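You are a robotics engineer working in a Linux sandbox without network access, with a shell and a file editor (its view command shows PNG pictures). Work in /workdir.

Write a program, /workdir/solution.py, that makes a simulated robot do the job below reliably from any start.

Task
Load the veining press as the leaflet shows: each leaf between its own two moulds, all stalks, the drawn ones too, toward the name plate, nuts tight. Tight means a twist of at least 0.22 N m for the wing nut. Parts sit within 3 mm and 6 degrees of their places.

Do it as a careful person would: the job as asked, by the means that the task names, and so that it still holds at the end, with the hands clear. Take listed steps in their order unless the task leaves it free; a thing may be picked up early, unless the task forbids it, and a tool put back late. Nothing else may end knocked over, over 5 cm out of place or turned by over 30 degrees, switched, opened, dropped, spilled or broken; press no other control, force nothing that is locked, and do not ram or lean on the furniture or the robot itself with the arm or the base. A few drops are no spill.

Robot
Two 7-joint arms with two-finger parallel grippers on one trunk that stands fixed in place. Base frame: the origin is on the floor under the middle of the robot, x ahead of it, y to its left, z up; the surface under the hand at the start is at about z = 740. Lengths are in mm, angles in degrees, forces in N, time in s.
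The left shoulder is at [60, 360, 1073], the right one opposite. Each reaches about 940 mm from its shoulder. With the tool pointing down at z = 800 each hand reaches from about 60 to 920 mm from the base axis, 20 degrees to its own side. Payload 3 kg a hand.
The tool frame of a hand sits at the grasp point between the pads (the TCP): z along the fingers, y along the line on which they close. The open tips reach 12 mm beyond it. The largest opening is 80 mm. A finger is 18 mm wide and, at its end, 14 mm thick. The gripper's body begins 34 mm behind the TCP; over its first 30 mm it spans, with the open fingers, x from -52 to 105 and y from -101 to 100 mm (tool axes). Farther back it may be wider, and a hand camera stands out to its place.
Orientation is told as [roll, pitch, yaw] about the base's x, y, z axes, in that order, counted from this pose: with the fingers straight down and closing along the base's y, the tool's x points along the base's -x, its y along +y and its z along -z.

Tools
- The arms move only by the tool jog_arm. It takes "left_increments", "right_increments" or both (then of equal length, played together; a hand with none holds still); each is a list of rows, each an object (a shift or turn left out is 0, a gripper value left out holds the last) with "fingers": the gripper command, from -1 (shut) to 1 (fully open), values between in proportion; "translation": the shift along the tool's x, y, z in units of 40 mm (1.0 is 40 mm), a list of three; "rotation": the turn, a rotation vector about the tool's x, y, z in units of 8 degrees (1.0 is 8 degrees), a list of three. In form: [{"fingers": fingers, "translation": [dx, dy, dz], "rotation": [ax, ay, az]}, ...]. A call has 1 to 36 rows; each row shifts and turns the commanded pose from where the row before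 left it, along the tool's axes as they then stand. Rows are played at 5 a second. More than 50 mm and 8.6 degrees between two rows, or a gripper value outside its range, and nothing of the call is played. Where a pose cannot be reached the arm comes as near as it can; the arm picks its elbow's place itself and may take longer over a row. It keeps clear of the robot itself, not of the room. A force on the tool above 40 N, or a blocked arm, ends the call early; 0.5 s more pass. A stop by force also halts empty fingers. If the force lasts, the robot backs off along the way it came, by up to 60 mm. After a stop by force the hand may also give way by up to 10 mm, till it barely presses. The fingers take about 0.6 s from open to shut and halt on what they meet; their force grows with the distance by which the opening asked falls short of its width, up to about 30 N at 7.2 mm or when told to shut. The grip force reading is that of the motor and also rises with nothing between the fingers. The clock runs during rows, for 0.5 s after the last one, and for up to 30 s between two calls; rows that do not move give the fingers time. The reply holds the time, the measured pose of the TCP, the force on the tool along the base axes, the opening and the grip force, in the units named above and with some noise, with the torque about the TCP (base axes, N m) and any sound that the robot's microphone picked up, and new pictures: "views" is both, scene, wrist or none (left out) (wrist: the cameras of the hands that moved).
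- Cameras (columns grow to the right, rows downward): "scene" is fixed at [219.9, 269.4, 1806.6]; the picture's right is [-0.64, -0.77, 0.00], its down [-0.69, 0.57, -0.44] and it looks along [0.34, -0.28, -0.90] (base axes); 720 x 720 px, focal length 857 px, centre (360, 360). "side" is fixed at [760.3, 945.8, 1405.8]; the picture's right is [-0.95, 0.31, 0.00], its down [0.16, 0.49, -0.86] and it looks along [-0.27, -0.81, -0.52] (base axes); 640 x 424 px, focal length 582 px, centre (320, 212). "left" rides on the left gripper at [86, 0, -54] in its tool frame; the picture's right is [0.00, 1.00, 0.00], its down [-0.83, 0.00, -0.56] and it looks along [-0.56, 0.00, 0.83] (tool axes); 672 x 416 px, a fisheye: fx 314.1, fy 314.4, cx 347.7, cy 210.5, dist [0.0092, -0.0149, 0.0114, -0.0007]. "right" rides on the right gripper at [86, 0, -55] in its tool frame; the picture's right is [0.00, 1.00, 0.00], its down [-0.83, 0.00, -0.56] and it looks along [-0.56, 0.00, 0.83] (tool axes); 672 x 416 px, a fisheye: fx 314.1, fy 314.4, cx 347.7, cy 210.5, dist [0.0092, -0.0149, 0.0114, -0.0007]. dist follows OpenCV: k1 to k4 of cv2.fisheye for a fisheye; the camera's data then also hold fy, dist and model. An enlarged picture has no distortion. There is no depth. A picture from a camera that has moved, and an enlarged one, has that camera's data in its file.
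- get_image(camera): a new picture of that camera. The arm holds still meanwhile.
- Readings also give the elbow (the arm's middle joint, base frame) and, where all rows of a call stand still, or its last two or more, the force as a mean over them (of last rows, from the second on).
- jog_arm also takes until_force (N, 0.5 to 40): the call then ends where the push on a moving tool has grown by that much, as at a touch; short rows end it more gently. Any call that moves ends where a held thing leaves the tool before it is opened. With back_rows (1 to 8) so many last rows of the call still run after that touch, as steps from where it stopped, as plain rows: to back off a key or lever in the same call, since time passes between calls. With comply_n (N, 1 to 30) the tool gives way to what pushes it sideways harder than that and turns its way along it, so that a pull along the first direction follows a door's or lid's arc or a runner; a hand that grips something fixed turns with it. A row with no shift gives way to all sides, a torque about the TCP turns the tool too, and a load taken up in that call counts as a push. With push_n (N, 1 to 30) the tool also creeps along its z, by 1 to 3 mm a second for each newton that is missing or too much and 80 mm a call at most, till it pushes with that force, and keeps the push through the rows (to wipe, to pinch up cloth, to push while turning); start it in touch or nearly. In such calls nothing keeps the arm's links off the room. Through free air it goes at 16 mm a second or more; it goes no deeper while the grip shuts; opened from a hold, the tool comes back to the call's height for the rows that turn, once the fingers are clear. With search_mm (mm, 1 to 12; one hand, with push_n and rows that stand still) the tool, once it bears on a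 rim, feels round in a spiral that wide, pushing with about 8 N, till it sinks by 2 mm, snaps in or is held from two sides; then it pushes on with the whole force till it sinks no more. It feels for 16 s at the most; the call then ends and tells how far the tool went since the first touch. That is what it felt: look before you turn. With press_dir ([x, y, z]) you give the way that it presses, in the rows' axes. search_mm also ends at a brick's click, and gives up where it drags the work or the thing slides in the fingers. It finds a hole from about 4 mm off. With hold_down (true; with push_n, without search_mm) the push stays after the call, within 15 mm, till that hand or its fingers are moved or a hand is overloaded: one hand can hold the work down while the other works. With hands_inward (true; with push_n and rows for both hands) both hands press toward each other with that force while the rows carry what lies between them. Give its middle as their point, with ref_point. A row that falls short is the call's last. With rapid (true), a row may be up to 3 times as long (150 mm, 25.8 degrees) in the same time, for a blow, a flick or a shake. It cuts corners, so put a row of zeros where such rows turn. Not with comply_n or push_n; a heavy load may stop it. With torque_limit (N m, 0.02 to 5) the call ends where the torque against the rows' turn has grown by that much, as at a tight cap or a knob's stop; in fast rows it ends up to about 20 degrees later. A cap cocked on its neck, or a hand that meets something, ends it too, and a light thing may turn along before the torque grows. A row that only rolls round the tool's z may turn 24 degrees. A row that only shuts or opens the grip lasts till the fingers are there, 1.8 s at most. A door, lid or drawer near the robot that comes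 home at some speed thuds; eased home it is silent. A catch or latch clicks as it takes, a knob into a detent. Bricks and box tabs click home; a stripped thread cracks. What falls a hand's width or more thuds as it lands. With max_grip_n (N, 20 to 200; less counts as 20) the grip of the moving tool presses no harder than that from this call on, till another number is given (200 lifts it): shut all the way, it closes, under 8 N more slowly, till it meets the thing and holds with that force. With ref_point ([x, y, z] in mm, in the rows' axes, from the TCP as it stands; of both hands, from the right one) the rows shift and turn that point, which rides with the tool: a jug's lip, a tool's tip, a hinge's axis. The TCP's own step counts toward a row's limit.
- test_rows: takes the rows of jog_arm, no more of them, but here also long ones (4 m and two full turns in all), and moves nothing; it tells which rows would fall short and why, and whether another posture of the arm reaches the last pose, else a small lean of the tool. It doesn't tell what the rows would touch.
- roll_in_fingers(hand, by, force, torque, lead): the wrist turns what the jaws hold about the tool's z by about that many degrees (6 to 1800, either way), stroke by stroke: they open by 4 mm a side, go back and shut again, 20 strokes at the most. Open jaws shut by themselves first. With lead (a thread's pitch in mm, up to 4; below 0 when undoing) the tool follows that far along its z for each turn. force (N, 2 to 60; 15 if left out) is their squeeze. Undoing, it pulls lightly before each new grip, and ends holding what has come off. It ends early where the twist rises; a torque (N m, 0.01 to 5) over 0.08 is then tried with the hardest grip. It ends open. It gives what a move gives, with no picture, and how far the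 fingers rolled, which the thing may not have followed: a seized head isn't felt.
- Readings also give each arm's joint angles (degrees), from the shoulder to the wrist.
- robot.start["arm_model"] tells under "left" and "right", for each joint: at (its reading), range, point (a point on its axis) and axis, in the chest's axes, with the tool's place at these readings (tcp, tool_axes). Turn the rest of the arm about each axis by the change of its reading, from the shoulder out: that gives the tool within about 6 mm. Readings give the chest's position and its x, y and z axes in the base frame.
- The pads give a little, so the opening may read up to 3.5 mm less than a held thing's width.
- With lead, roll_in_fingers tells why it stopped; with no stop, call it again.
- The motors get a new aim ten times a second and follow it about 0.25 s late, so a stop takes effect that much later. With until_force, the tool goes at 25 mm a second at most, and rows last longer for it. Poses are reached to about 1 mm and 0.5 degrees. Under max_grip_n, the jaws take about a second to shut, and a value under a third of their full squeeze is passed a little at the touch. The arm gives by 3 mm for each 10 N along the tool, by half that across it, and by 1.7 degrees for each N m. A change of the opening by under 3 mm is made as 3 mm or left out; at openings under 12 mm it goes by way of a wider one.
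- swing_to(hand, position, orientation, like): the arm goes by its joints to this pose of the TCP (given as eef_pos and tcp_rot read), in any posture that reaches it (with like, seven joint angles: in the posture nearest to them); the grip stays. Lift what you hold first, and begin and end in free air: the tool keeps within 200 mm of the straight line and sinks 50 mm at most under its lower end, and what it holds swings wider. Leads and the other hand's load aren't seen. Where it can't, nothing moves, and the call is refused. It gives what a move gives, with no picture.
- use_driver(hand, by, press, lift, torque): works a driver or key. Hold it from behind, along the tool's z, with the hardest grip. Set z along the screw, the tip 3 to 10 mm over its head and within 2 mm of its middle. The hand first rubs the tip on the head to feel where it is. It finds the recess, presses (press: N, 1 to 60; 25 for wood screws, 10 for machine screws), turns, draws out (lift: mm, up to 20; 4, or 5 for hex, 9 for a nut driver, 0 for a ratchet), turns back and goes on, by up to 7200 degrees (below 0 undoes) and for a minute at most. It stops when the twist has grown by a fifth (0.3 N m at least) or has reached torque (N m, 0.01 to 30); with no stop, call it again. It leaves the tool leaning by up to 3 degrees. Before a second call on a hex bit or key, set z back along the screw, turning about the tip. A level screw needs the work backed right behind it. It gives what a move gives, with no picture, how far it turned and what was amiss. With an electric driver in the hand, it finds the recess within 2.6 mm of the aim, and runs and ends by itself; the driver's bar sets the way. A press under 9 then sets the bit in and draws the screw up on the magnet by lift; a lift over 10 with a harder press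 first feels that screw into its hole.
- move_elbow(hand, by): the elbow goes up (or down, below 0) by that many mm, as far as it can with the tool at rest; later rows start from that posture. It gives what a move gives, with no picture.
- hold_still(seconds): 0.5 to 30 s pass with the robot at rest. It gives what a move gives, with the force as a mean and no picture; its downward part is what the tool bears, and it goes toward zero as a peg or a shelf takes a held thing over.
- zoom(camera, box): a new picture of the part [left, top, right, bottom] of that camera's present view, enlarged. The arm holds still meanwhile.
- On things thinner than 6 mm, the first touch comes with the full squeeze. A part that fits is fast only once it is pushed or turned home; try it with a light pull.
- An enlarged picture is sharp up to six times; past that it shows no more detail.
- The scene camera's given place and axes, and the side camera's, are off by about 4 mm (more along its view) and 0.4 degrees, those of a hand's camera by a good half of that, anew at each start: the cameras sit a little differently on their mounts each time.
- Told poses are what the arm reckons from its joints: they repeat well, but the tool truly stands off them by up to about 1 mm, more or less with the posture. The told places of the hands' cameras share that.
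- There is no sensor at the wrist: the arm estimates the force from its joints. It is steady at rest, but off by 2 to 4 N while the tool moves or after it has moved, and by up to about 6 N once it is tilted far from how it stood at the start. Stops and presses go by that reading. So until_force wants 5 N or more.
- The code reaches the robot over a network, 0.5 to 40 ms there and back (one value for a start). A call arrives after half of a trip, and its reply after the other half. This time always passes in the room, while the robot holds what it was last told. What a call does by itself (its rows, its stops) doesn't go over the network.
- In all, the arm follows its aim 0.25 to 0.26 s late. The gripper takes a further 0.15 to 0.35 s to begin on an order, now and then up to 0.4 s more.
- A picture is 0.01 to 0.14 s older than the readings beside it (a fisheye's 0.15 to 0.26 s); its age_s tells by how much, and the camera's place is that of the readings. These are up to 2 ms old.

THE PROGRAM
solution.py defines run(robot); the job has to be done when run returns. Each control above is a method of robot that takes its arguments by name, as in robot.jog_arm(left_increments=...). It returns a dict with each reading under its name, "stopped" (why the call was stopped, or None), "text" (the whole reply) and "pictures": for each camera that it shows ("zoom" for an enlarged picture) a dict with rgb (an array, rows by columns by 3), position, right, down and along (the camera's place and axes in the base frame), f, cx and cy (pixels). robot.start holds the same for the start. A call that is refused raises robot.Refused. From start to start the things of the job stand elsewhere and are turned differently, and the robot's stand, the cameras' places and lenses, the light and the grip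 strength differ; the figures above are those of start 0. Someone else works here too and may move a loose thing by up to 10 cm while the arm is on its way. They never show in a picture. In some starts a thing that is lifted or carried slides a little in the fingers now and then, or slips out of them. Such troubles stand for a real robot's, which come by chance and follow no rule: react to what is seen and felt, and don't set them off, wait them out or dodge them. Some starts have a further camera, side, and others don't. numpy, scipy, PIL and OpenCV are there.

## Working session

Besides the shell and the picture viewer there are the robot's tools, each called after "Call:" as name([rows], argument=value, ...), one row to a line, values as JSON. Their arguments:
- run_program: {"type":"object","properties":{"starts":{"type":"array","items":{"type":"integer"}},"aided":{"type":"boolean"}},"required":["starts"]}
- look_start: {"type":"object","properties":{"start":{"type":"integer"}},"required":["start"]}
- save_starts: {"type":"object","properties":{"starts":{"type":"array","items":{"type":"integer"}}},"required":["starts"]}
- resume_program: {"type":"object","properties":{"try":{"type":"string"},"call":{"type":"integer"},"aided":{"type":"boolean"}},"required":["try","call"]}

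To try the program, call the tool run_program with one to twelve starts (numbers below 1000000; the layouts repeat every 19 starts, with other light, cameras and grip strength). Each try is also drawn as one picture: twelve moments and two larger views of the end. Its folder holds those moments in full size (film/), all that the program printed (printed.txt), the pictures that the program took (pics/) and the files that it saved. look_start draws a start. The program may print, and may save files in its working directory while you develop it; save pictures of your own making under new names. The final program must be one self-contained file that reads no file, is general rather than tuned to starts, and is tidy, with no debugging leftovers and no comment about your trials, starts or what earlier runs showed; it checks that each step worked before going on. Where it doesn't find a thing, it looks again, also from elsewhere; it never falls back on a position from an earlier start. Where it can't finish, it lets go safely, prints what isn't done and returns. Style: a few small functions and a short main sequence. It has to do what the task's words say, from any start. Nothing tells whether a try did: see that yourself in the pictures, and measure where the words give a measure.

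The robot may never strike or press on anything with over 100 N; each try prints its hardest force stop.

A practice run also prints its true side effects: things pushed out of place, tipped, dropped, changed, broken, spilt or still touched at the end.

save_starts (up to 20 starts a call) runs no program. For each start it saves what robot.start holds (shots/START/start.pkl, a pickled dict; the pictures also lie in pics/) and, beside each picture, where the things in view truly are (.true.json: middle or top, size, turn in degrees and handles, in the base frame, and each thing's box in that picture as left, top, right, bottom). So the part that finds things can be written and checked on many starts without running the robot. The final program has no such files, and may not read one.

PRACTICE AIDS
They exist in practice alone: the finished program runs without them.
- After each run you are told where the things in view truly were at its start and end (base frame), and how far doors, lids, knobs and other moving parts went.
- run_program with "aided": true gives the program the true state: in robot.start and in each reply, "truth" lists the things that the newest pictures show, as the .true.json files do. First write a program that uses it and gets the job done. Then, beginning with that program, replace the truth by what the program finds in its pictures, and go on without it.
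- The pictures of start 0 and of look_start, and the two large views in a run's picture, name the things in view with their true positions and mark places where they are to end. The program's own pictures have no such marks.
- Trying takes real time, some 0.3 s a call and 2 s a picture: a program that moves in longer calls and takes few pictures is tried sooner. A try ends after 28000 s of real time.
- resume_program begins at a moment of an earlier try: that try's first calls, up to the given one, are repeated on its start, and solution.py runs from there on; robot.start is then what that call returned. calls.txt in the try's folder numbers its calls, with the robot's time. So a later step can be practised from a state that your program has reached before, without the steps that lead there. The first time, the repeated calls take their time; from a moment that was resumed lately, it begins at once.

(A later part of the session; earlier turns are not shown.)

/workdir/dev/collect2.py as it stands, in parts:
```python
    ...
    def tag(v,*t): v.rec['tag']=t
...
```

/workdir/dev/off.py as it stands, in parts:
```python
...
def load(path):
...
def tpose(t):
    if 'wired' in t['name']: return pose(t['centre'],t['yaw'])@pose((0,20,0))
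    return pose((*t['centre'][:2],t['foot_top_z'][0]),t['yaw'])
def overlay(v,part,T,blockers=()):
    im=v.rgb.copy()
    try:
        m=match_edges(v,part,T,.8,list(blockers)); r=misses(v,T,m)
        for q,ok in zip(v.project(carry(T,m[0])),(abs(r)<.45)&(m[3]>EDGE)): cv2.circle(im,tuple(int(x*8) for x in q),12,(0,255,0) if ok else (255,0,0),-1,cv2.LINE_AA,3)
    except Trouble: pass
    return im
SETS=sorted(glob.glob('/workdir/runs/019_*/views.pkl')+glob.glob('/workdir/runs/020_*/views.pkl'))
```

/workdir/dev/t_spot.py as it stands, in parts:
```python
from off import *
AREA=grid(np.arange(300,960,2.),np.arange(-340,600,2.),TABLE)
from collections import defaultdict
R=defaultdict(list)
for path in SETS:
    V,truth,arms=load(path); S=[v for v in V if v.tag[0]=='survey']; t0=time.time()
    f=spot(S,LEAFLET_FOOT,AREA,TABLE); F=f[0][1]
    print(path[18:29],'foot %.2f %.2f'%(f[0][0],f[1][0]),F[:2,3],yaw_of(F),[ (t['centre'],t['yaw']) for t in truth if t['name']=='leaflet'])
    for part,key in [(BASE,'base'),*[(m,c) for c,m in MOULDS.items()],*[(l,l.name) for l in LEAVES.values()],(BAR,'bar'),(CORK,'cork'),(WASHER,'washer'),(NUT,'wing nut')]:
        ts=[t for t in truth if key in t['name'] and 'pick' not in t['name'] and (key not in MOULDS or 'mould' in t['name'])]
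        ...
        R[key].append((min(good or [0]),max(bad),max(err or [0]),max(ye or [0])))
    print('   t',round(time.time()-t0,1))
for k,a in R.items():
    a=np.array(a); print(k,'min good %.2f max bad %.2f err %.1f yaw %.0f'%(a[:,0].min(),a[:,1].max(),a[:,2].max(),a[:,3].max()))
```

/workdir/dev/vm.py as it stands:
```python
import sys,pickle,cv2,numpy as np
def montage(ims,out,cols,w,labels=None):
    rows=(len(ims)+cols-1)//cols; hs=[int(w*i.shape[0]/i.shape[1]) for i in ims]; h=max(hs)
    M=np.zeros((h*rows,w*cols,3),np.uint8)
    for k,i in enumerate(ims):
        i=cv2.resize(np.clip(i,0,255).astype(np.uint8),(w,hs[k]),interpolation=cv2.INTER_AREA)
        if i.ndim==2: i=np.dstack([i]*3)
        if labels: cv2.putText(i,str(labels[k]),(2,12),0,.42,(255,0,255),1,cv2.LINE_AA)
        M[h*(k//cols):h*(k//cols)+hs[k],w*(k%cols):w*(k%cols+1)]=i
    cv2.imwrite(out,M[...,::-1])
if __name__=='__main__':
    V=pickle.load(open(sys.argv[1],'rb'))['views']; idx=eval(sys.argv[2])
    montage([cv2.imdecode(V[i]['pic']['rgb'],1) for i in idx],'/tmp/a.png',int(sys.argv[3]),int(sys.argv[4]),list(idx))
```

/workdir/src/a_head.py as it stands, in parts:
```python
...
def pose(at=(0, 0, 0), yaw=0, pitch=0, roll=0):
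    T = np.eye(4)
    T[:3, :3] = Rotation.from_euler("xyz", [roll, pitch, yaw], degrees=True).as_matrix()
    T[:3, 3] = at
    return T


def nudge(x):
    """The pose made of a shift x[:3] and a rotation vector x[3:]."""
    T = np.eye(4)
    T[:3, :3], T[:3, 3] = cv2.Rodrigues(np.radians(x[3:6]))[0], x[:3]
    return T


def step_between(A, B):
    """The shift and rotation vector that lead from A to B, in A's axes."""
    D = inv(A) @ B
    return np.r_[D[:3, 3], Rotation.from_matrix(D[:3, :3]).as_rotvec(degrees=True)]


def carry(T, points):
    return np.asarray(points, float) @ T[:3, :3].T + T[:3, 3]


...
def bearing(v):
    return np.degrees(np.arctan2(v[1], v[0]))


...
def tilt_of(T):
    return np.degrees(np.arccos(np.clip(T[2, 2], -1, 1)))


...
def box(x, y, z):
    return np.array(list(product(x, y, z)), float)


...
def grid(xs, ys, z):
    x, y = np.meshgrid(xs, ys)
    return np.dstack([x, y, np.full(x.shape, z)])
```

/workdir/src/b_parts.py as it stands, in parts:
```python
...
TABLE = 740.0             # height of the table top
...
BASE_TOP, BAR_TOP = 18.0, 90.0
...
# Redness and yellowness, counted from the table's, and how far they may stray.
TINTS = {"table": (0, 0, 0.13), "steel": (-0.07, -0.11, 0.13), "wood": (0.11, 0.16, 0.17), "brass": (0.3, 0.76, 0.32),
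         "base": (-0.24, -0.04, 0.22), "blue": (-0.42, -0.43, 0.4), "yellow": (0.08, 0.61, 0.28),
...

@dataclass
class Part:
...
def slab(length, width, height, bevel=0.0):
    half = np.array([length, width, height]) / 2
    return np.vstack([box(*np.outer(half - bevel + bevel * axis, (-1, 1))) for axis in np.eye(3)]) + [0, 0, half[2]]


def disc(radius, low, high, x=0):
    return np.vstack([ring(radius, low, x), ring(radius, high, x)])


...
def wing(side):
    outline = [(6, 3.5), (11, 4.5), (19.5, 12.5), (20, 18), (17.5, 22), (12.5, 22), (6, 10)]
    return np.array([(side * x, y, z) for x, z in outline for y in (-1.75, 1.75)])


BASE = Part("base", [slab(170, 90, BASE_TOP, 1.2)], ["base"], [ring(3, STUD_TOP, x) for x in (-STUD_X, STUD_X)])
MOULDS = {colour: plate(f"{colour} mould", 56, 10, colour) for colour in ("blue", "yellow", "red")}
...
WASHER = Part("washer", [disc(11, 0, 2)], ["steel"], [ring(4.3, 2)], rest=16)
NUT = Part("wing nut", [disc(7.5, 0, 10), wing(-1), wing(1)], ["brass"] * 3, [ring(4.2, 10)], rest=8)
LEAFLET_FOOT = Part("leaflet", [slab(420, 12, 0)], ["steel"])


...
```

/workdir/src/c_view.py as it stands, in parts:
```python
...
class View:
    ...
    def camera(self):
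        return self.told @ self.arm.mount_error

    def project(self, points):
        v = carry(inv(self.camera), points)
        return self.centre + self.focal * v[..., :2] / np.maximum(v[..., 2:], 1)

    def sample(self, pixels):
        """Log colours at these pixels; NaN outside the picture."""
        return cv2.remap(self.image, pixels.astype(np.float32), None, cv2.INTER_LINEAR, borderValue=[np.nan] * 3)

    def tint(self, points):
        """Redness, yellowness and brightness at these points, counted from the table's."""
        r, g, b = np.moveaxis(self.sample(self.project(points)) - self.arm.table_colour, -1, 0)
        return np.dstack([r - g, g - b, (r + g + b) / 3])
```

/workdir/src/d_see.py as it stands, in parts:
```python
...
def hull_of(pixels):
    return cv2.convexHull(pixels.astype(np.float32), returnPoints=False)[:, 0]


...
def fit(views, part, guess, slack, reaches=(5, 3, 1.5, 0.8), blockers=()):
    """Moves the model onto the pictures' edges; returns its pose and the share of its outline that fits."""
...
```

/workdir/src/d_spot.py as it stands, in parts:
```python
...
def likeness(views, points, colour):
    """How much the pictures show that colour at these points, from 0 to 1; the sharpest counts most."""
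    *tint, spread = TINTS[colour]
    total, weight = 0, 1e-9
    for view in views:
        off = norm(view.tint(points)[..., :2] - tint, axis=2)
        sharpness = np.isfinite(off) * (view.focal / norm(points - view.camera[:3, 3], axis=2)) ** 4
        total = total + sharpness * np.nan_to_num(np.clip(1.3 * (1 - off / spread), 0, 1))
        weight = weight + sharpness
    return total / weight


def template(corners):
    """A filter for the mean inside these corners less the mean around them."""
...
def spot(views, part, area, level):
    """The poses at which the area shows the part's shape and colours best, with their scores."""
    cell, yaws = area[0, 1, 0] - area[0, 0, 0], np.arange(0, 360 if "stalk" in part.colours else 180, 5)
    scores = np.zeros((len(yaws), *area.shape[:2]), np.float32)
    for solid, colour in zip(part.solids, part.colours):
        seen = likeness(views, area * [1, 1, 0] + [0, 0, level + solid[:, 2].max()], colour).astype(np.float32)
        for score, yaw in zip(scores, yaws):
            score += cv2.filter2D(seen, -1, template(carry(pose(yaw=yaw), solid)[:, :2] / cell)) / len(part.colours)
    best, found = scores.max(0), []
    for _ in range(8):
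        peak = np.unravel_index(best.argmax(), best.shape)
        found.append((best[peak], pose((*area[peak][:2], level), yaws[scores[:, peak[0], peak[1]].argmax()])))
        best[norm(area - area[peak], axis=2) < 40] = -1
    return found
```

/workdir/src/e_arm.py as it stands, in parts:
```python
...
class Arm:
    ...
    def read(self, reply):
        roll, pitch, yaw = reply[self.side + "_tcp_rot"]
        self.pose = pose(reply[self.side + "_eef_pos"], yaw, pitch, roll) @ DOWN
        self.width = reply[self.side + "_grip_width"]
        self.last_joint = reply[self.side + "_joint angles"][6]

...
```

View /tmp/a.png

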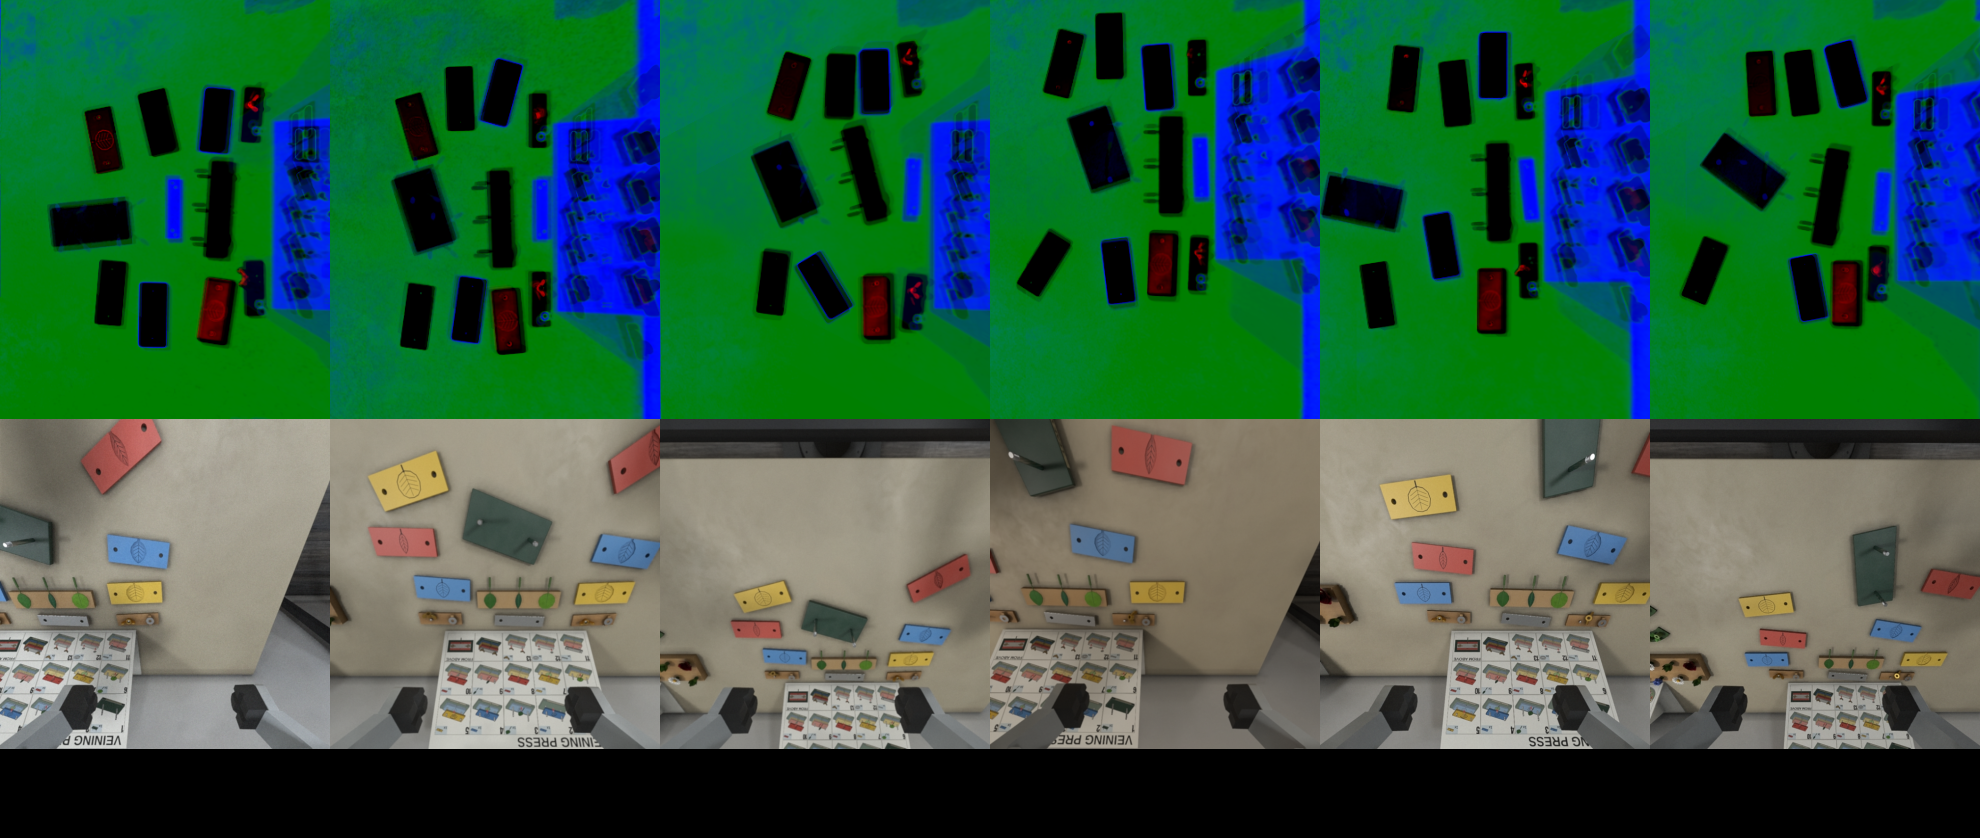

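```bash
cd /workdir; python - <<'EOF'
s=open('src/b_parts.py').read()
a=s.index('TINTS = {'); b=s.index('@dataclass')
s=s[:a]+'''TINTS = {"table": (0, 0, 0.13), "steel": (-0.07, -0.11, 0.1), "wood": (0.11, 0.16, 0.13), "brass": (0.3, 0.76, 0.22),
         "base": (-0.24, -0.04, 0.16), "blue": (-0.42, -0.43, 0.3), "yellow": (0.08, 0.6, 0.2),
         "red": (0.59, -0.03, 0.3), "rose": (-0.51, 0.47, 0.18), "round": (-0.39, 0.73, 0.2),
         "willow": (-0.51, 0.17, 0.22), "stalk": (-0.34, 0.33, 0.3)}


'''+s[b:]
s=s.replace('''
LEAFLET_FOOT = Part("leaflet", [slab(420, 12, 0)], ["steel"])''','')
s=s.replace('''BASE = Part(''','''AREA = grid(np.arange(280, 980, 2.0), np.arange(-360, 620, 2.0), TABLE)
BASE = Part(''')
open('src/b_parts.py','w').write(s)
s=open('src/d_spot.py').read()
s=s.replace('''        off = norm(view.tint(points)[..., :2] - tint, axis=2)
''','''        seen = view.tint(points)
        saturation = np.clip(seen @ tint / (norm(tint) ** 2 + 1e-9), 0.72, 1.15)
        off = norm(seen - saturation[..., None] * tint, axis=2)
''')
s=s.replace('''        best[norm(area - area[peak], axis=2) < 40] = -1
''','''        apart = abs(carry(inv(found[-1][1]), area)[..., :2]) / np.maximum(np.ptp(part.corners, axis=0)[:2], 40)
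        best[apart.max(2) < 0.9] = -1
''')
s+='''

def leaflet_foot(views):
    """The middle of the leaflet's lower edge: the nearest long step from table to paper."""
    paper = cv2.blur(likeness(views, AREA, "steel"), (5, 211))
    step = np.roll(paper, -2, 1) - np.roll(paper, 3, 1)
    step[:, :3] = step[:, -2:] = 0
    step[:, (step.max(0) > 0.65 * step.max()).argmax() + 6:] = 0
    return AREA[np.unravel_index(step.argmax(), step.shape)] if step.max() > 0.3 else None
'''
open('src/d_spot.py','w').write(s)
s=open('src/c_view.py').read()
s=s.replace('Redness, yellowness and brightness at','Redness and yellowness at').replace("[r - g, g - b, (r + g + b) / 3]","[r - g, g - b]")
open('src/c_view.py','w').write(s)
s=open('dev/t_spot.py').read()
s=s.replace("f=spot(S,LEAFLET_FOOT,AREA,TABLE); F=f[0][1]","F=pose(leaflet_foot(S))").replace("'foot %.2f %.2f'%(f[0][0],f[1][0]),","").replace("AREA=grid","#AREA=grid").replace("    print('   t',round(time.time()-t0,1))\n","")
s=s.replace("    for part,key in","    for a in arms.values(): a.mount_error=nudge(CAL[path,a.side])\n    for part,key in").replace("R=defaultdict","CAL=pickle.load(open('cal2.pkl','rb'));R=defaultdict")
open('dev/t_spot.py','w').write(s)
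EOF
cd dev; python t_spot.py; cat > t_nut.py <<'EOF'
from off import *
CAL=pickle.load(open('cal2.pkl','rb')); ims=[]
for path in SETS[1:3]:
    V,truth,arms=load(path)
    for a in arms.values():
        a.mount_error=nudge(CAL[path,a.side]); vs=[v for v in V if v.arm is a and v.tag[0]=='nut']; t=vs[0].tag[1]
        if t['tilt']: continue
        T,q=fit(vs,NUT,tpose(t),np.array([9,9,3,3,3,9]),(3,2,1,.8)); print(q,step_between(tpose(t),T))
        for v in vs:
            im=v.rgb.copy()
            for s in NUT.solids:
                p=v.project(carry(T,s)); cv2.polylines(im,[np.int32(p[hull_of(p)]*8)],True,(0,255,0),1,cv2.LINE_AA,3)
            c=v.project(carry(T,[(0,0,10)]))[0].astype(int); ims.append(np.clip(im[max(c[1]-200,0):c[1]+200,max(c[0]-200,0):c[0]+200]*1.6,0,255))
montage(ims,'/tmp/a.png',3,600)
EOF
python t_nut.py
```

```text
start20/vie [628. 618.] 0.0 [([895.0, 230.0, 873.0], -90.0)]
   !! yellow [np.float32(0.8551404)] [(np.float32(0.86), array([444.,   8.])), (np.float32(0.08), array([614., 474.])), (np.float32(0.08), array([458.,  76.])), (np.float32(0.06), array([430., -60.]))]
   !! round leaf [] [(np.float32(0.31), array([700., 156.])), (np.float32(0.29), array([600., 304.])), (np.float32(0.28), array([600., 230.])), (np.float32(0.28), array([600., 156.]))]
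   !! willow leaf [] [(np.float32(0.29), array([600., 304.])), (np.float32(0.28), array([600., 156.])), (np.float32(0.28), array([700., 156.])), (np.float32(0.27), array([600., 230.]))]
   !! bar [] [(np.float32(0.34), array([810.,  84.])), (np.float32(0.27), array([544., 466.])), (np.float32(0.27), array([854.,  36.])), (np.float32(0.26), array([806., 212.]))]
   !! cork [] [(np.float32(0.32), array([758.,  -2.])), (np.float32(0.32), array([698., 190.])), (np.float32(0.3), array([ 676., -330.])), (np.float32(0.3), array([ 736., -352.]))]
   !! washer [np.float32(0.41062298)] [(np.float32(0.41), array([762.,  48.])), (np.float32(0.28), array([ 776., -346.])), (np.float32(0.25), array([740., 190.])), (np.float32(0.24), array([850.,  32.]))]
   !! wing nut [np.float32(0.22451492)] [(np.float32(0.22), array([746.,  -4.])), (np.float32(0.18), array([ 758., -360.])), (np.float32(0.1), array([448., -38.])), (np.float32(0.09), array([492., -28.]))]
start21/vie [910. 142.] 0.0 []
   !! bar [np.float32(0.5320465)] [(np.float32(0.68), array([280., 614.])), (np.float32(0.66), array([280., 408.])), (np.float32(0.53), array([686., 130.])), (np.float32(0.52), array([280., 152.]))]
   !! cork [np.float32(0.29464367)] [(np.float32(0.34), array([ 852., -360.])), (np.float32(0.29), array([770., 132.])), (np.float32(0.23), array([ 856., -108.])), (np.float32(0.22), array([862., 268.]))]
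   !! washer [np.float32(0.28322735), np.float32(0.28007174)] [(np.float32(0.3), array([688., 192.])), (np.float32(0.28), array([858., -42.])), (np.float32(0.28), array([868., 346.])), (np.float32(0.27), array([688.,  70.]))]
start22/vie [856. 112.] 0.0 []
   !! cork [] [(np.float32(0.32), array([688.,  80.])), (np.float32(0.31), array([ 754., -360.])), (np.float32(0.29), array([810., -24.])), (np.float32(0.25), array([814., 330.]))]
start25/vie [800.  78.] 0.0 []
start26/vie [800. 146.] 0.0 [([898.0, 146.0, 873.0], -90.0)]
   !! cork [] [(np.float32(0.32), array([678., 114.])), (np.float32(0.3), array([762., 284.])), (np.float32(0.3), array([ 758., -104.])), (np.float32(0.25), array([ 674., -360.]))]
start27/vie [802. 128.] 0.0 [([895.0, 130.0, 873.0], -90.0)]
   !! cork [] [(np.float32(0.34), array([682.,  86.])), (np.float32(0.3), array([ 758., -104.])), (np.float32(0.28), array([758., 346.])), (np.float32(0.26), array([ 676., -360.]))]
start28/vie [854. 134.] 0.0 []
   !! cork [] [(np.float32(0.31), array([ 812., -104.])), (np.float32(0.29), array([712., 188.])), (np.float32(0.28), array([812., 226.])), (np.float32(0.25), array([ 756., -360.]))]
start30/vie [798.  80.] 0.0 []
   !! cork [] [(np.float32(0.32), array([694.,  50.])), (np.float32(0.29), array([ 758., -104.])), (np.float32(0.29), array([738., 320.])), (np.float32(0.18), array([652., 116.]))]
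start32/vie [912. 142.] 0.0 []
   !! washer [np.float32(0.32198045), np.float32(0.28781506)] [(np.float32(0.32), array([ 862., -152.])), (np.float32(0.32), array([838., 140.])), (np.float32(0.29), array([900., 340.])), (np.float32(0.29), array([856., 372.]))]
start33/vie [804.  30.] 0.0 []
   !! cork [] [(np.float32(0.32), array([ 750., -196.])), (np.float32(0.29), array([758., 220.])), (np.float32(0.28), array([698.,  -6.])), (np.float32(0.19), array([656.,  58.]))]
start34/vie [802.  80.] 0.0 [([895.0, 80.0, 873.0], -90.0)]
start36/vie [852.  78.] 0.0 []
   !! cork [] [(np.float32(0.3), array([704.,  66.])), (np.float32(0.29), array([808., -72.])), (np.float32(0.22), array([800., 290.])), (np.float32(0.21), array([748., 182.]))]
start38/vie [860.  22.] 0.0 []
   !! cork [np.float32(0.28428775)] [(np.float32(0.3), array([ 788., -222.])), (np.float32(0.28), array([712.,  24.])), (np.float32(0.27), array([792., 284.])), (np.float32(0.19), array([758.,  52.]))]
base min good 0.57 max bad 0.14 err 3.0 yaw 2
blue min good 0.66 max bad 0.08 err 5.4 yaw 3
yellow min good 0.66 max bad 0.09 err 5.8 yaw 2
red min good 0.69 max bad 0.10 err 5.8 yaw 3
rose leaf min good 0.53 max bad 0.37 err 4.8 yaw 5
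round leaf min good 0.00 max bad 0.39 err 5.5 yaw 3
willow leaf min good 0.00 max bad 0.37 err 5.0 yaw 4
bar min good 0.00 max bad 0.68 err 3.6 yaw 2
cork min good 0.00 max bad 0.34 err 17.5 yaw 1
washer min good 0.28 max bad 0.34 err 4.5 yaw 89
wing nut min good 0.21 max bad 0.18 err 14.3 yaw 87
0.939877300613497 [-1.74 -0.55 -0.97 -0.07  0.41  1.1 ]
0.8746803069053708 [-0.31  0.35 -0.76 -0.25  0.38  0.03]
```

View /tmp/a.png

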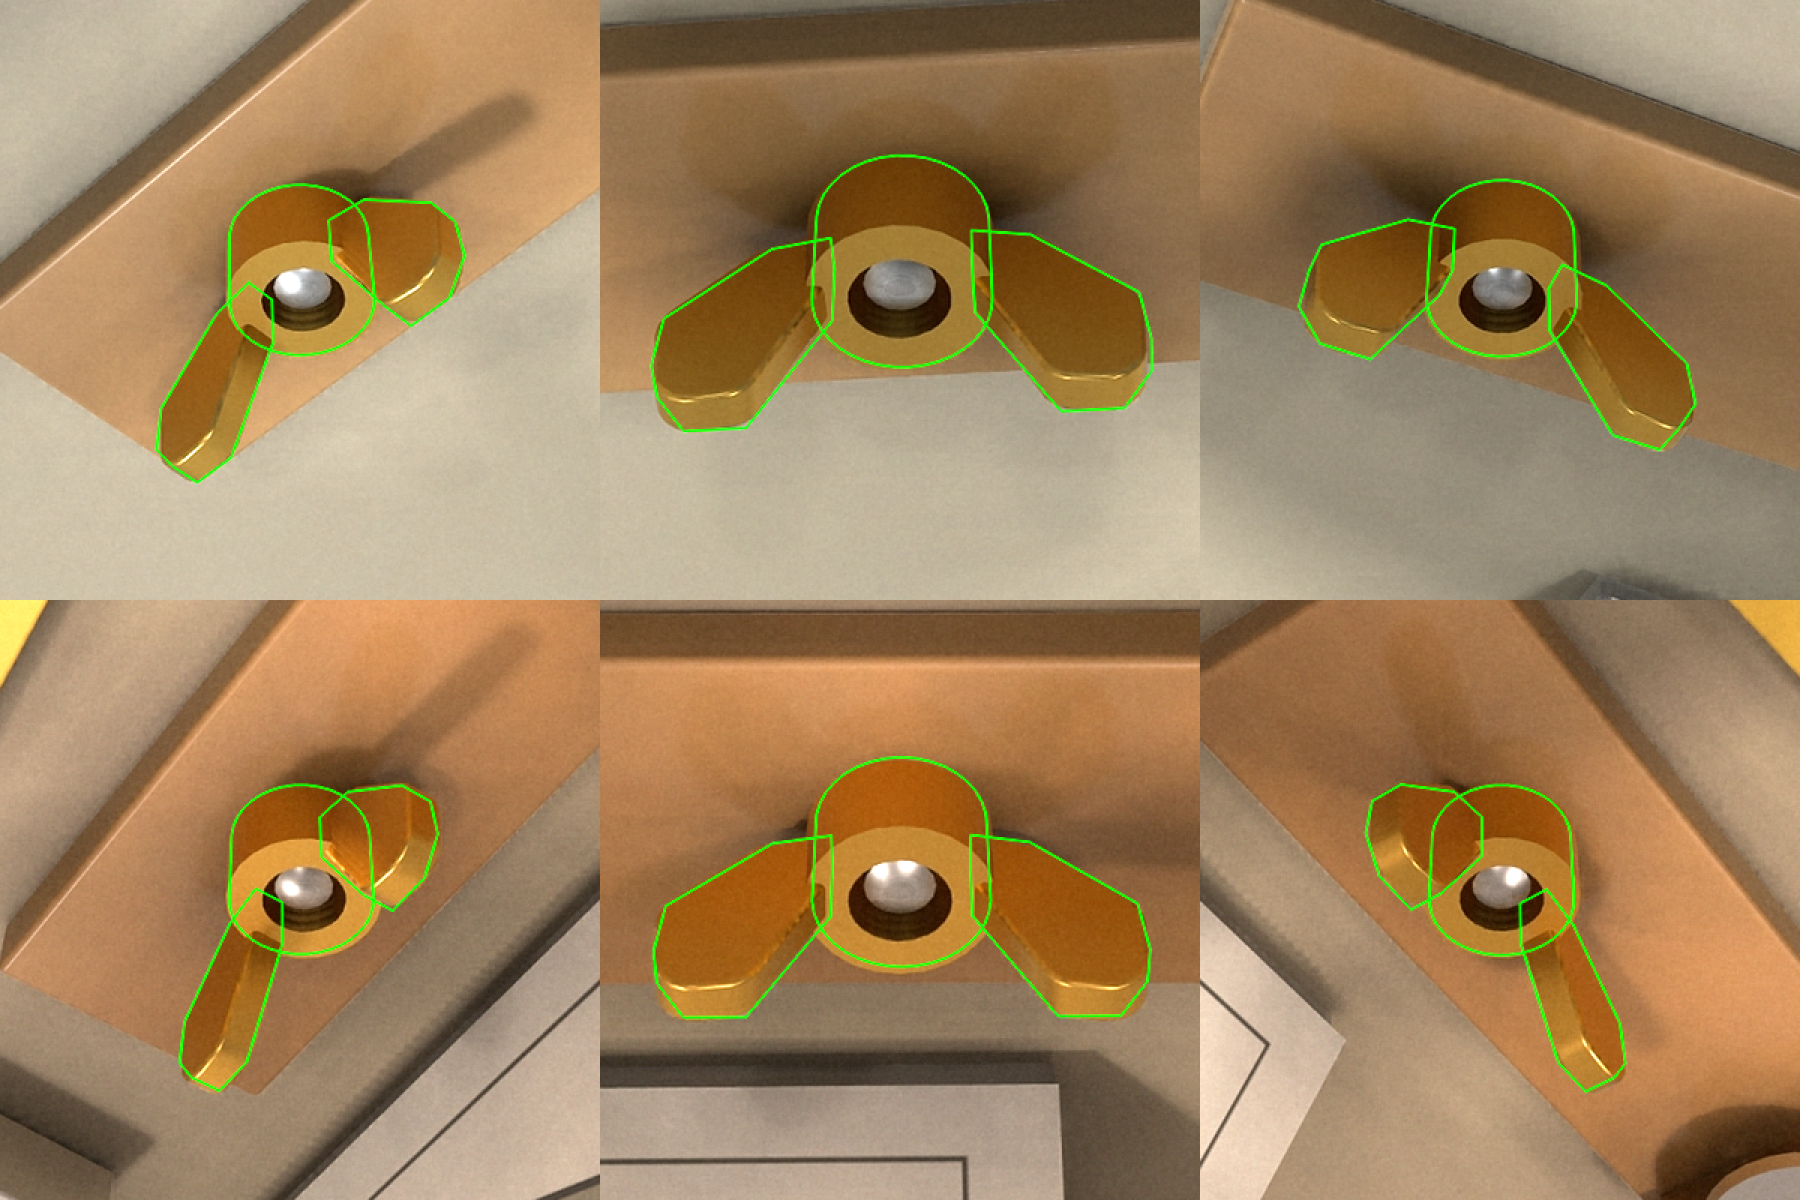

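```bash
cd /workdir; python - <<'EOF'
s=open('src/d_spot.py').read()
s=s.replace('''(5, 211))''','''(5, 211), borderType=cv2.BORDER_CONSTANT)''')
s=s.replace('''            score += cv2.filter2D(seen, -1, template(carry(pose(yaw=yaw), solid)[:, :2] / cell)) / len(part.colours)
    best, found = scores.max(0), []''','''            shape = template(carry(pose(yaw=yaw), solid)[:, :2] / cell) / len(part.colours)
            score += cv2.filter2D(seen, -1, shape, borderType=cv2.BORDER_CONSTANT)
    best, found = scores.max(0), []''')
open('src/d_spot.py','w').write(s)
s=open('src/b_parts.py').read()
s=s.replace("[(6, 3.5), (11, 4.5), (19.5, 12.5), (20, 18), (17.5, 22), (12.5, 22), (6, 10)]","[(6, 3.5), (11, 4.5), (19.5, 12.5), (20, 18.5), (18, 22), (12.7, 22), (6, 9.5)]").replace("disc(7.5, 0, 10)","disc(7.7, 0, 10)")
open('src/b_parts.py','w').write(s)
s=open('src/c_view.py').read()
s=s.replace('''    def tint(self, points):''','''    def brightness(self, points):
        return self.sample(self.project(points)).mean(-1)

    def tint(self, points):''')
open('src/c_view.py','w').write(s)
EOF
cat > src/d_tell.py <<'EOF'


# ---------------------------------------------------------------- telling things apart

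def line_darkness(views, T, starts, ends):
    """How much darker than their surroundings these lines on a mould's top are."""
    starts, ends = np.array(starts, float), np.array(ends, float)
    across = (ends - starts)[:, ::-1] * [1, -1] / norm(ends - starts, axis=1, keepdims=True)
    flat = np.linspace(starts, ends, 9)[:, None] + np.linspace(-2.5, 2.5, 15)[:, None, None] * across
    points = carry(T, np.insert(flat, 2, 10, axis=3)).reshape(9, -1, 3)
    profiles = [np.nanmean(view.brightness(points), 0).reshape(15, -1) for view in views]
    return np.nanmean([np.minimum(p[:3].max(0), p[-3:].max(0)) - p[3:-3].min(0) for p in profiles])


def read_mould(views, T):
    """The mould's pose with its stalk toward -y, and whether it is the upper one, with a drawn stalk."""
    roots = np.array([(0, y) for y in (-15.7, -8.6, -1.7, 5.2) for _ in range(2)])
    ways = [T, T @ pose(yaw=180)]
    stalks = [line_darkness(views, way, [(0, -23.5)], [(0, -27)]) for way in ways]
    veins = [max(line_darkness(views, way, roots + 0.3 * tips, roots + 0.85 * tips)
                 for spread in range(5, 19) for tips in [np.tile([(-spread, 8), (spread, 8)], (4, 1))]) for way in ways]
    return stalks, veins


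def name_plate_seen(views, base):
    """How much paler than the base its -y side is."""
    facing = [view for view in views if carry(inv(base), view.camera[:3, 3])[1] < -80]
    side = carry(base, box(np.arange(-45, 46, 3), (-45,), (5, 7, 11, 13))[None])
    top = carry(base, box(np.arange(-45, 46, 3), (-40,), (BASE_TOP,))[None])
    return np.nanmean([np.nanmedian(view.brightness(side)) - np.nanmedian(view.brightness(top)) for view in facing])


def nut_pose(views, near):
    """The pose of a nut that may lie any way up, and the share of its outline that fits."""
    space = near + box(np.arange(-36, 37, 1.5), np.arange(-36, 37, 1.5), np.arange(-20, 21, 1.5)).reshape(49, -1, 3)
    solid = np.min([likeness([view], space, "brass") for view in views], 0) > 0.5
    if solid.sum() < 100:
        return None, 0
    body = np.vstack([0.85 * piece[::3] + 0.15 * piece.mean(0) for piece in NUT.solids[:1]]
                     + [0.85 * piece + 0.15 * piece.mean(0) for piece in NUT.solids[1:]])
    middle = (0, 0, 10)
    turns = Rotation.random(4000, random_state=0).as_matrix()
    points = space[solid].mean(0) + np.einsum("tij,pj->tpi", turns, body - middle)
    scores = sum(likeness([view], points, "brass").mean(1) for view in views)
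    fits = []
    for turn in turns[np.argsort(-scores)[:10]]:
        T = np.eye(4)
        T[:3, :3], T[:3, 3] = turn, space[solid].mean(0) - turn @ middle
        fits.append(fit(views, NUT, T, np.array([9, 9, 9, 40, 40, 40]), (4, 3, 2, 1.2, 0.8)))
    return max(fits, key=lambda found: found[1])
EOF
cd dev; cat > t_tell.py <<'EOF'
from off import *
CAL=pickle.load(open('cal2.pkl','rb')); ims=[]; M=[]
for path in SETS:
    V,truth,arms=load(path); B=tpose([t for t in truth if 'base' in t['name']][0])
    for a in arms.values():
        a.mount_error=nudge(CAL[path,a.side]); vs=[v for v in V if v.arm is a and v.tag[0]=='nut']; t=vs[0].tag[1]; t0=time.time()
        T,q=nut_pose(vs,np.array([*t['centre'][:2],758])+[4,-3,0])
        cs=[v for v in V if v.arm is a and v.tag[0]=='cal']
        print(path[23:25],a.side[0],'q %.2f tilt %.0f/%d wing yaw %.0f/%d el %.0f'%(q,tilt_of(T),t['tilt'],bearing(T[:,0]),t['yaw'],np.degrees(np.arcsin(T[2,0]))),carry(T,(0,0,11))-t['centre'],'t%.1f'%(time.time()-t0),'plate %.2f %.2f'%(name_plate_seen(cs,B),name_plate_seen(cs,B@pose(yaw=180))))
        if t['tilt']:
          for v in vs[1:2]:
            im=v.rgb.copy()
            for s in NUT.solids:
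                p=v.project(carry(T,s)); cv2.polylines(im,[np.int32(p[hull_of(p)]*8)],True,(0,255,0),1,cv2.LINE_AA,3)
            ims.append(np.clip(im*1.4,0,255))
    for v in V:
        if v.tag[0]=='close' and 'mould' in v.tag[1]['name']:
            t=v.tag[1]; T,q=fit([v],MOULDS['red'],tpose(t),np.array([9,9,1,1,1,9]))
            s,w=read_mould([v],T); M.append(['upper' in t['name'],q,*s,*w])
M=np.array(M)
for u in (0,1): print(np.percentile(M[M[:,0]==u],[0,10,50,90,100],axis=0))
montage(ims,'/tmp/a.png',5,380)
EOF
python t_tell.py
```

```text
20 l q 0.95 tilt 0/0 wing yaw 99/-82 el -0 [ 0.51 -1.17  1.46] t1.2 plate -0.04 -0.15
20 r q 0.49 tilt 75/151 wing yaw 54/-93 el -36 [0.86 3.39 4.26] t1.4 plate -0.04 -0.24
21 l q 0.71 tilt 151/151 wing yaw -96/-96 el -0 [0.04 0.14 1.13] t1.3 plate 0.13 -0.61
21 r q 0.97 tilt 1/0 wing yaw -85/-86 el -1 [-0.55  1.62 -1.04] t1.1 plate -0.09 -0.68
22 l q 0.95 tilt 0/0 wing yaw -90/-90 el -0 [ 0.46  0.23 -0.69] t1.2 plate -0.17 -0.09
22 r q 0.68 tilt 115/116 wing yaw -136/44 el 0 [-0.35  0.06 -0.45] t1.4 plate -0.07 -0.20
25 l q 0.76 tilt 0/0 wing yaw 93/-88 el 0 [ 0.53  0.68 -1.68] t1.3 plate 0.16 -0.22
25 r q 0.83 tilt 1/0 wing yaw 89/-90 el 0 [ 0.59 -0.51 -2.42] t1.2 plate -0.40 -0.24
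26 l q 0.97 tilt 0/0 wing yaw -90/-90 el -0 [ 0.37 -0.59 -1.97] t1.2 plate 0.17 -0.58
26 r q 0.64 tilt 87/90 wing yaw 77/-103 el -17 [ 0.67  0.45 -0.96] t1.4 plate -0.17 -0.56
27 l q 0.45 tilt 105/116 wing yaw -2/138 el -59 [-6.47  2.42  0.35] t1.3 plate 0.22 -0.65
27 r q 0.77 tilt 0/0 wing yaw 90/-90 el -0 [ 0.01  0.18 -1.39] t1.2 plate 0.19 -0.76
28 l q 0.65 tilt 2/0 wing yaw 89/-89 el -1 [ 0.07 -1.25 -1.49] t1.3 plate -0.23 -0.53
28 r q 0.64 tilt 131/130 wing yaw 137/-42 el -15 [ 0.64 -0.36  0.59] t1.4 plate -0.03 -0.53
30 l q 0.79 tilt 0/0 wing yaw -91/-91 el -0 [-1.6  -0.36 -2.75] t1.3 plate -0.10 -0.32
30 r q 0.99 tilt 0/0 wing yaw -90/-90 el -0 [ 0.22  0.33 -2.46] t1.2 plate -0.16 -0.34
32 l q 0.75 tilt 1/0 wing yaw 95/-84 el 0 [ 0.67 -0.81 -3.61] t1.4 plate 0.02 -0.35
32 r q 0.85 tilt 2/0 wing yaw -97/-98 el -2 [-0.3  -0.42 -1.92] t1.3 plate -0.09 -0.35
33 l q 0.90 tilt 1/0 wing yaw -87/-87 el -1 [ 0.44  1.32 -3.26] t1.3 plate -0.10 -0.32
33 r q 0.63 tilt 115/116 wing yaw -97/83 el 0 [-0.39  0.23 -0.34] t1.4 plate -0.04 -0.32
34 l q 0.71 tilt 128/130 wing yaw -20/161 el 15 [ 0.2  -1.7  -2.04] t1.3 plate -0.17 -0.13
34 r q 0.98 tilt 0/0 wing yaw -93/-93 el -0 [ 0.67 -0.59 -1.39] t1.1 plate -0.25 -0.49
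36 l q 0.73 tilt 100/101 wing yaw -97/83 el 11 [ 0.64  0.06 -1.71] t1.2 plate 0.05 -0.30
36 r q 0.76 tilt 1/0 wing yaw -89/-90 el -1 [ 0.12  0.19 -1.07] t1.2 plate 0.11 -0.69
38 l q 0.85 tilt 1/0 wing yaw -95/-95 el -1 [ 0.39  0.05 -3.3 ] t1.2 plate 0.01 -0.49
38 r q 0.93 tilt 0/0 wing yaw 81/-100 el 0 [-0.33  0.18 -0.1 ] t1.1 plate -0.26 -0.50
[[ 0.    0.61 -0.06 -0.    0.08  0.  ]
 [ 0.    0.63 -0.03  0.    0.17  0.01]
 [ 0.    1.   -0.    0.01  0.28  0.02]
 [ 0.    1.    0.34  0.02  0.43  0.03]
 [ 0.    1.    0.53  0.09  0.55  0.04]]
[[ 1.    0.63  0.19 -0.01  0.11 -0.  ]
 [ 1.    0.68  0.54 -0.    0.13  0.  ]
 [ 1.    1.    0.72 -0.    0.22  0.02]
 [ 1.    1.    0.94  0.01  0.36  0.04]
 [ 1.    1.    0.95  0.01  0.56  0.05]]
```

View /tmp/a.png

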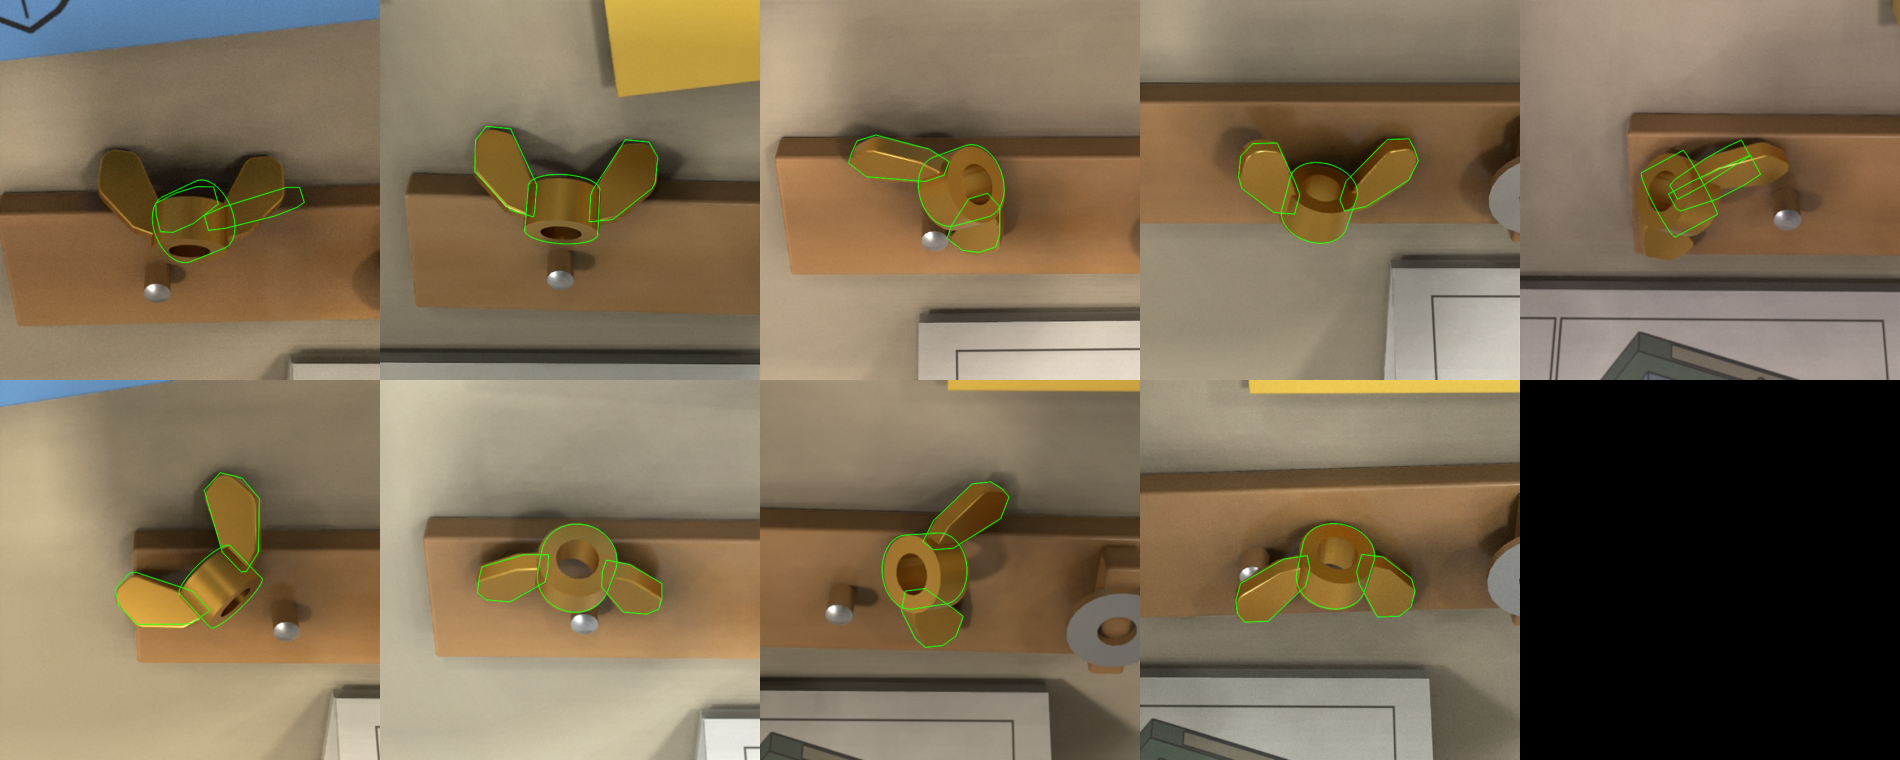

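```bash
cd /workdir/dev; cat > t_tell2.py <<'EOF'
from off import *
CAL=pickle.load(open('cal2.pkl','rb')); ims=[]; M=[]
for path in SETS:
    V,truth,arms=load(path)
    for a in arms.values(): a.mount_error=nudge(CAL[path,a.side])
    for v in V:
        if v.tag[0]=='close' and 'mould' in v.tag[1]['name']:
            t=v.tag[1]; T,q=fit([v],MOULDS['red'],tpose(t),np.array([9,9,1,1,1,9]))
            s,w=read_mould([v],T); M.append(('upper' in t['name'],q,s[0],v,T))
def crop(m):
    v,T=m[3:]; G=carry(T,grid(np.arange(-75,75,.25),np.arange(-35,35,.25),10))
    return cv2.remap(overlay(v,MOULDS['red'],T),v.project(G).astype(np.float32),None,cv2.INTER_LINEAR)
sel=sorted([m for m in M if m[0]],key=lambda m:m[2])[:4]+sorted([m for m in M if not m[0]],key=lambda m:-m[2])[:4]+sorted(M,key=lambda m:m[1])[:4]
ims=[crop(m) for m in sel]; lab=['%.2f %.2f'%m[1:3] for m in sel]
for k,side in((0,'right'),(5,'left')):
    V,truth,arms=load(SETS[k]); a=arms[side]
    for v in [v for v in V if v.arm is a and v.tag[0]=='nut'][:2]:
        G=grid(np.arange(-40,40,.2),np.arange(-20,20,.2),0)[...,[1,0,2]]+v.tag[1]['centre']; ims.append(255*likeness([v],G,'brass')); lab.append('')
        t=v.tint(G); print(np.nanpercentile(t[t[...,1]>.4],[10,50,90],axis=0).T)
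montage(ims,'/tmp/a.png',4,480,lab)
EOF
python t_tell2.py
```

```text
[[0.09 0.15 0.25]
 [0.44 0.51 0.69]]
[[0.1  0.14 0.22]
 [0.47 0.53 0.64]]
[[0.16 0.17 0.23]
 [0.52 0.58 0.68]]
[[0.15 0.17 0.26]
 [0.49 0.59 0.7 ]]
```

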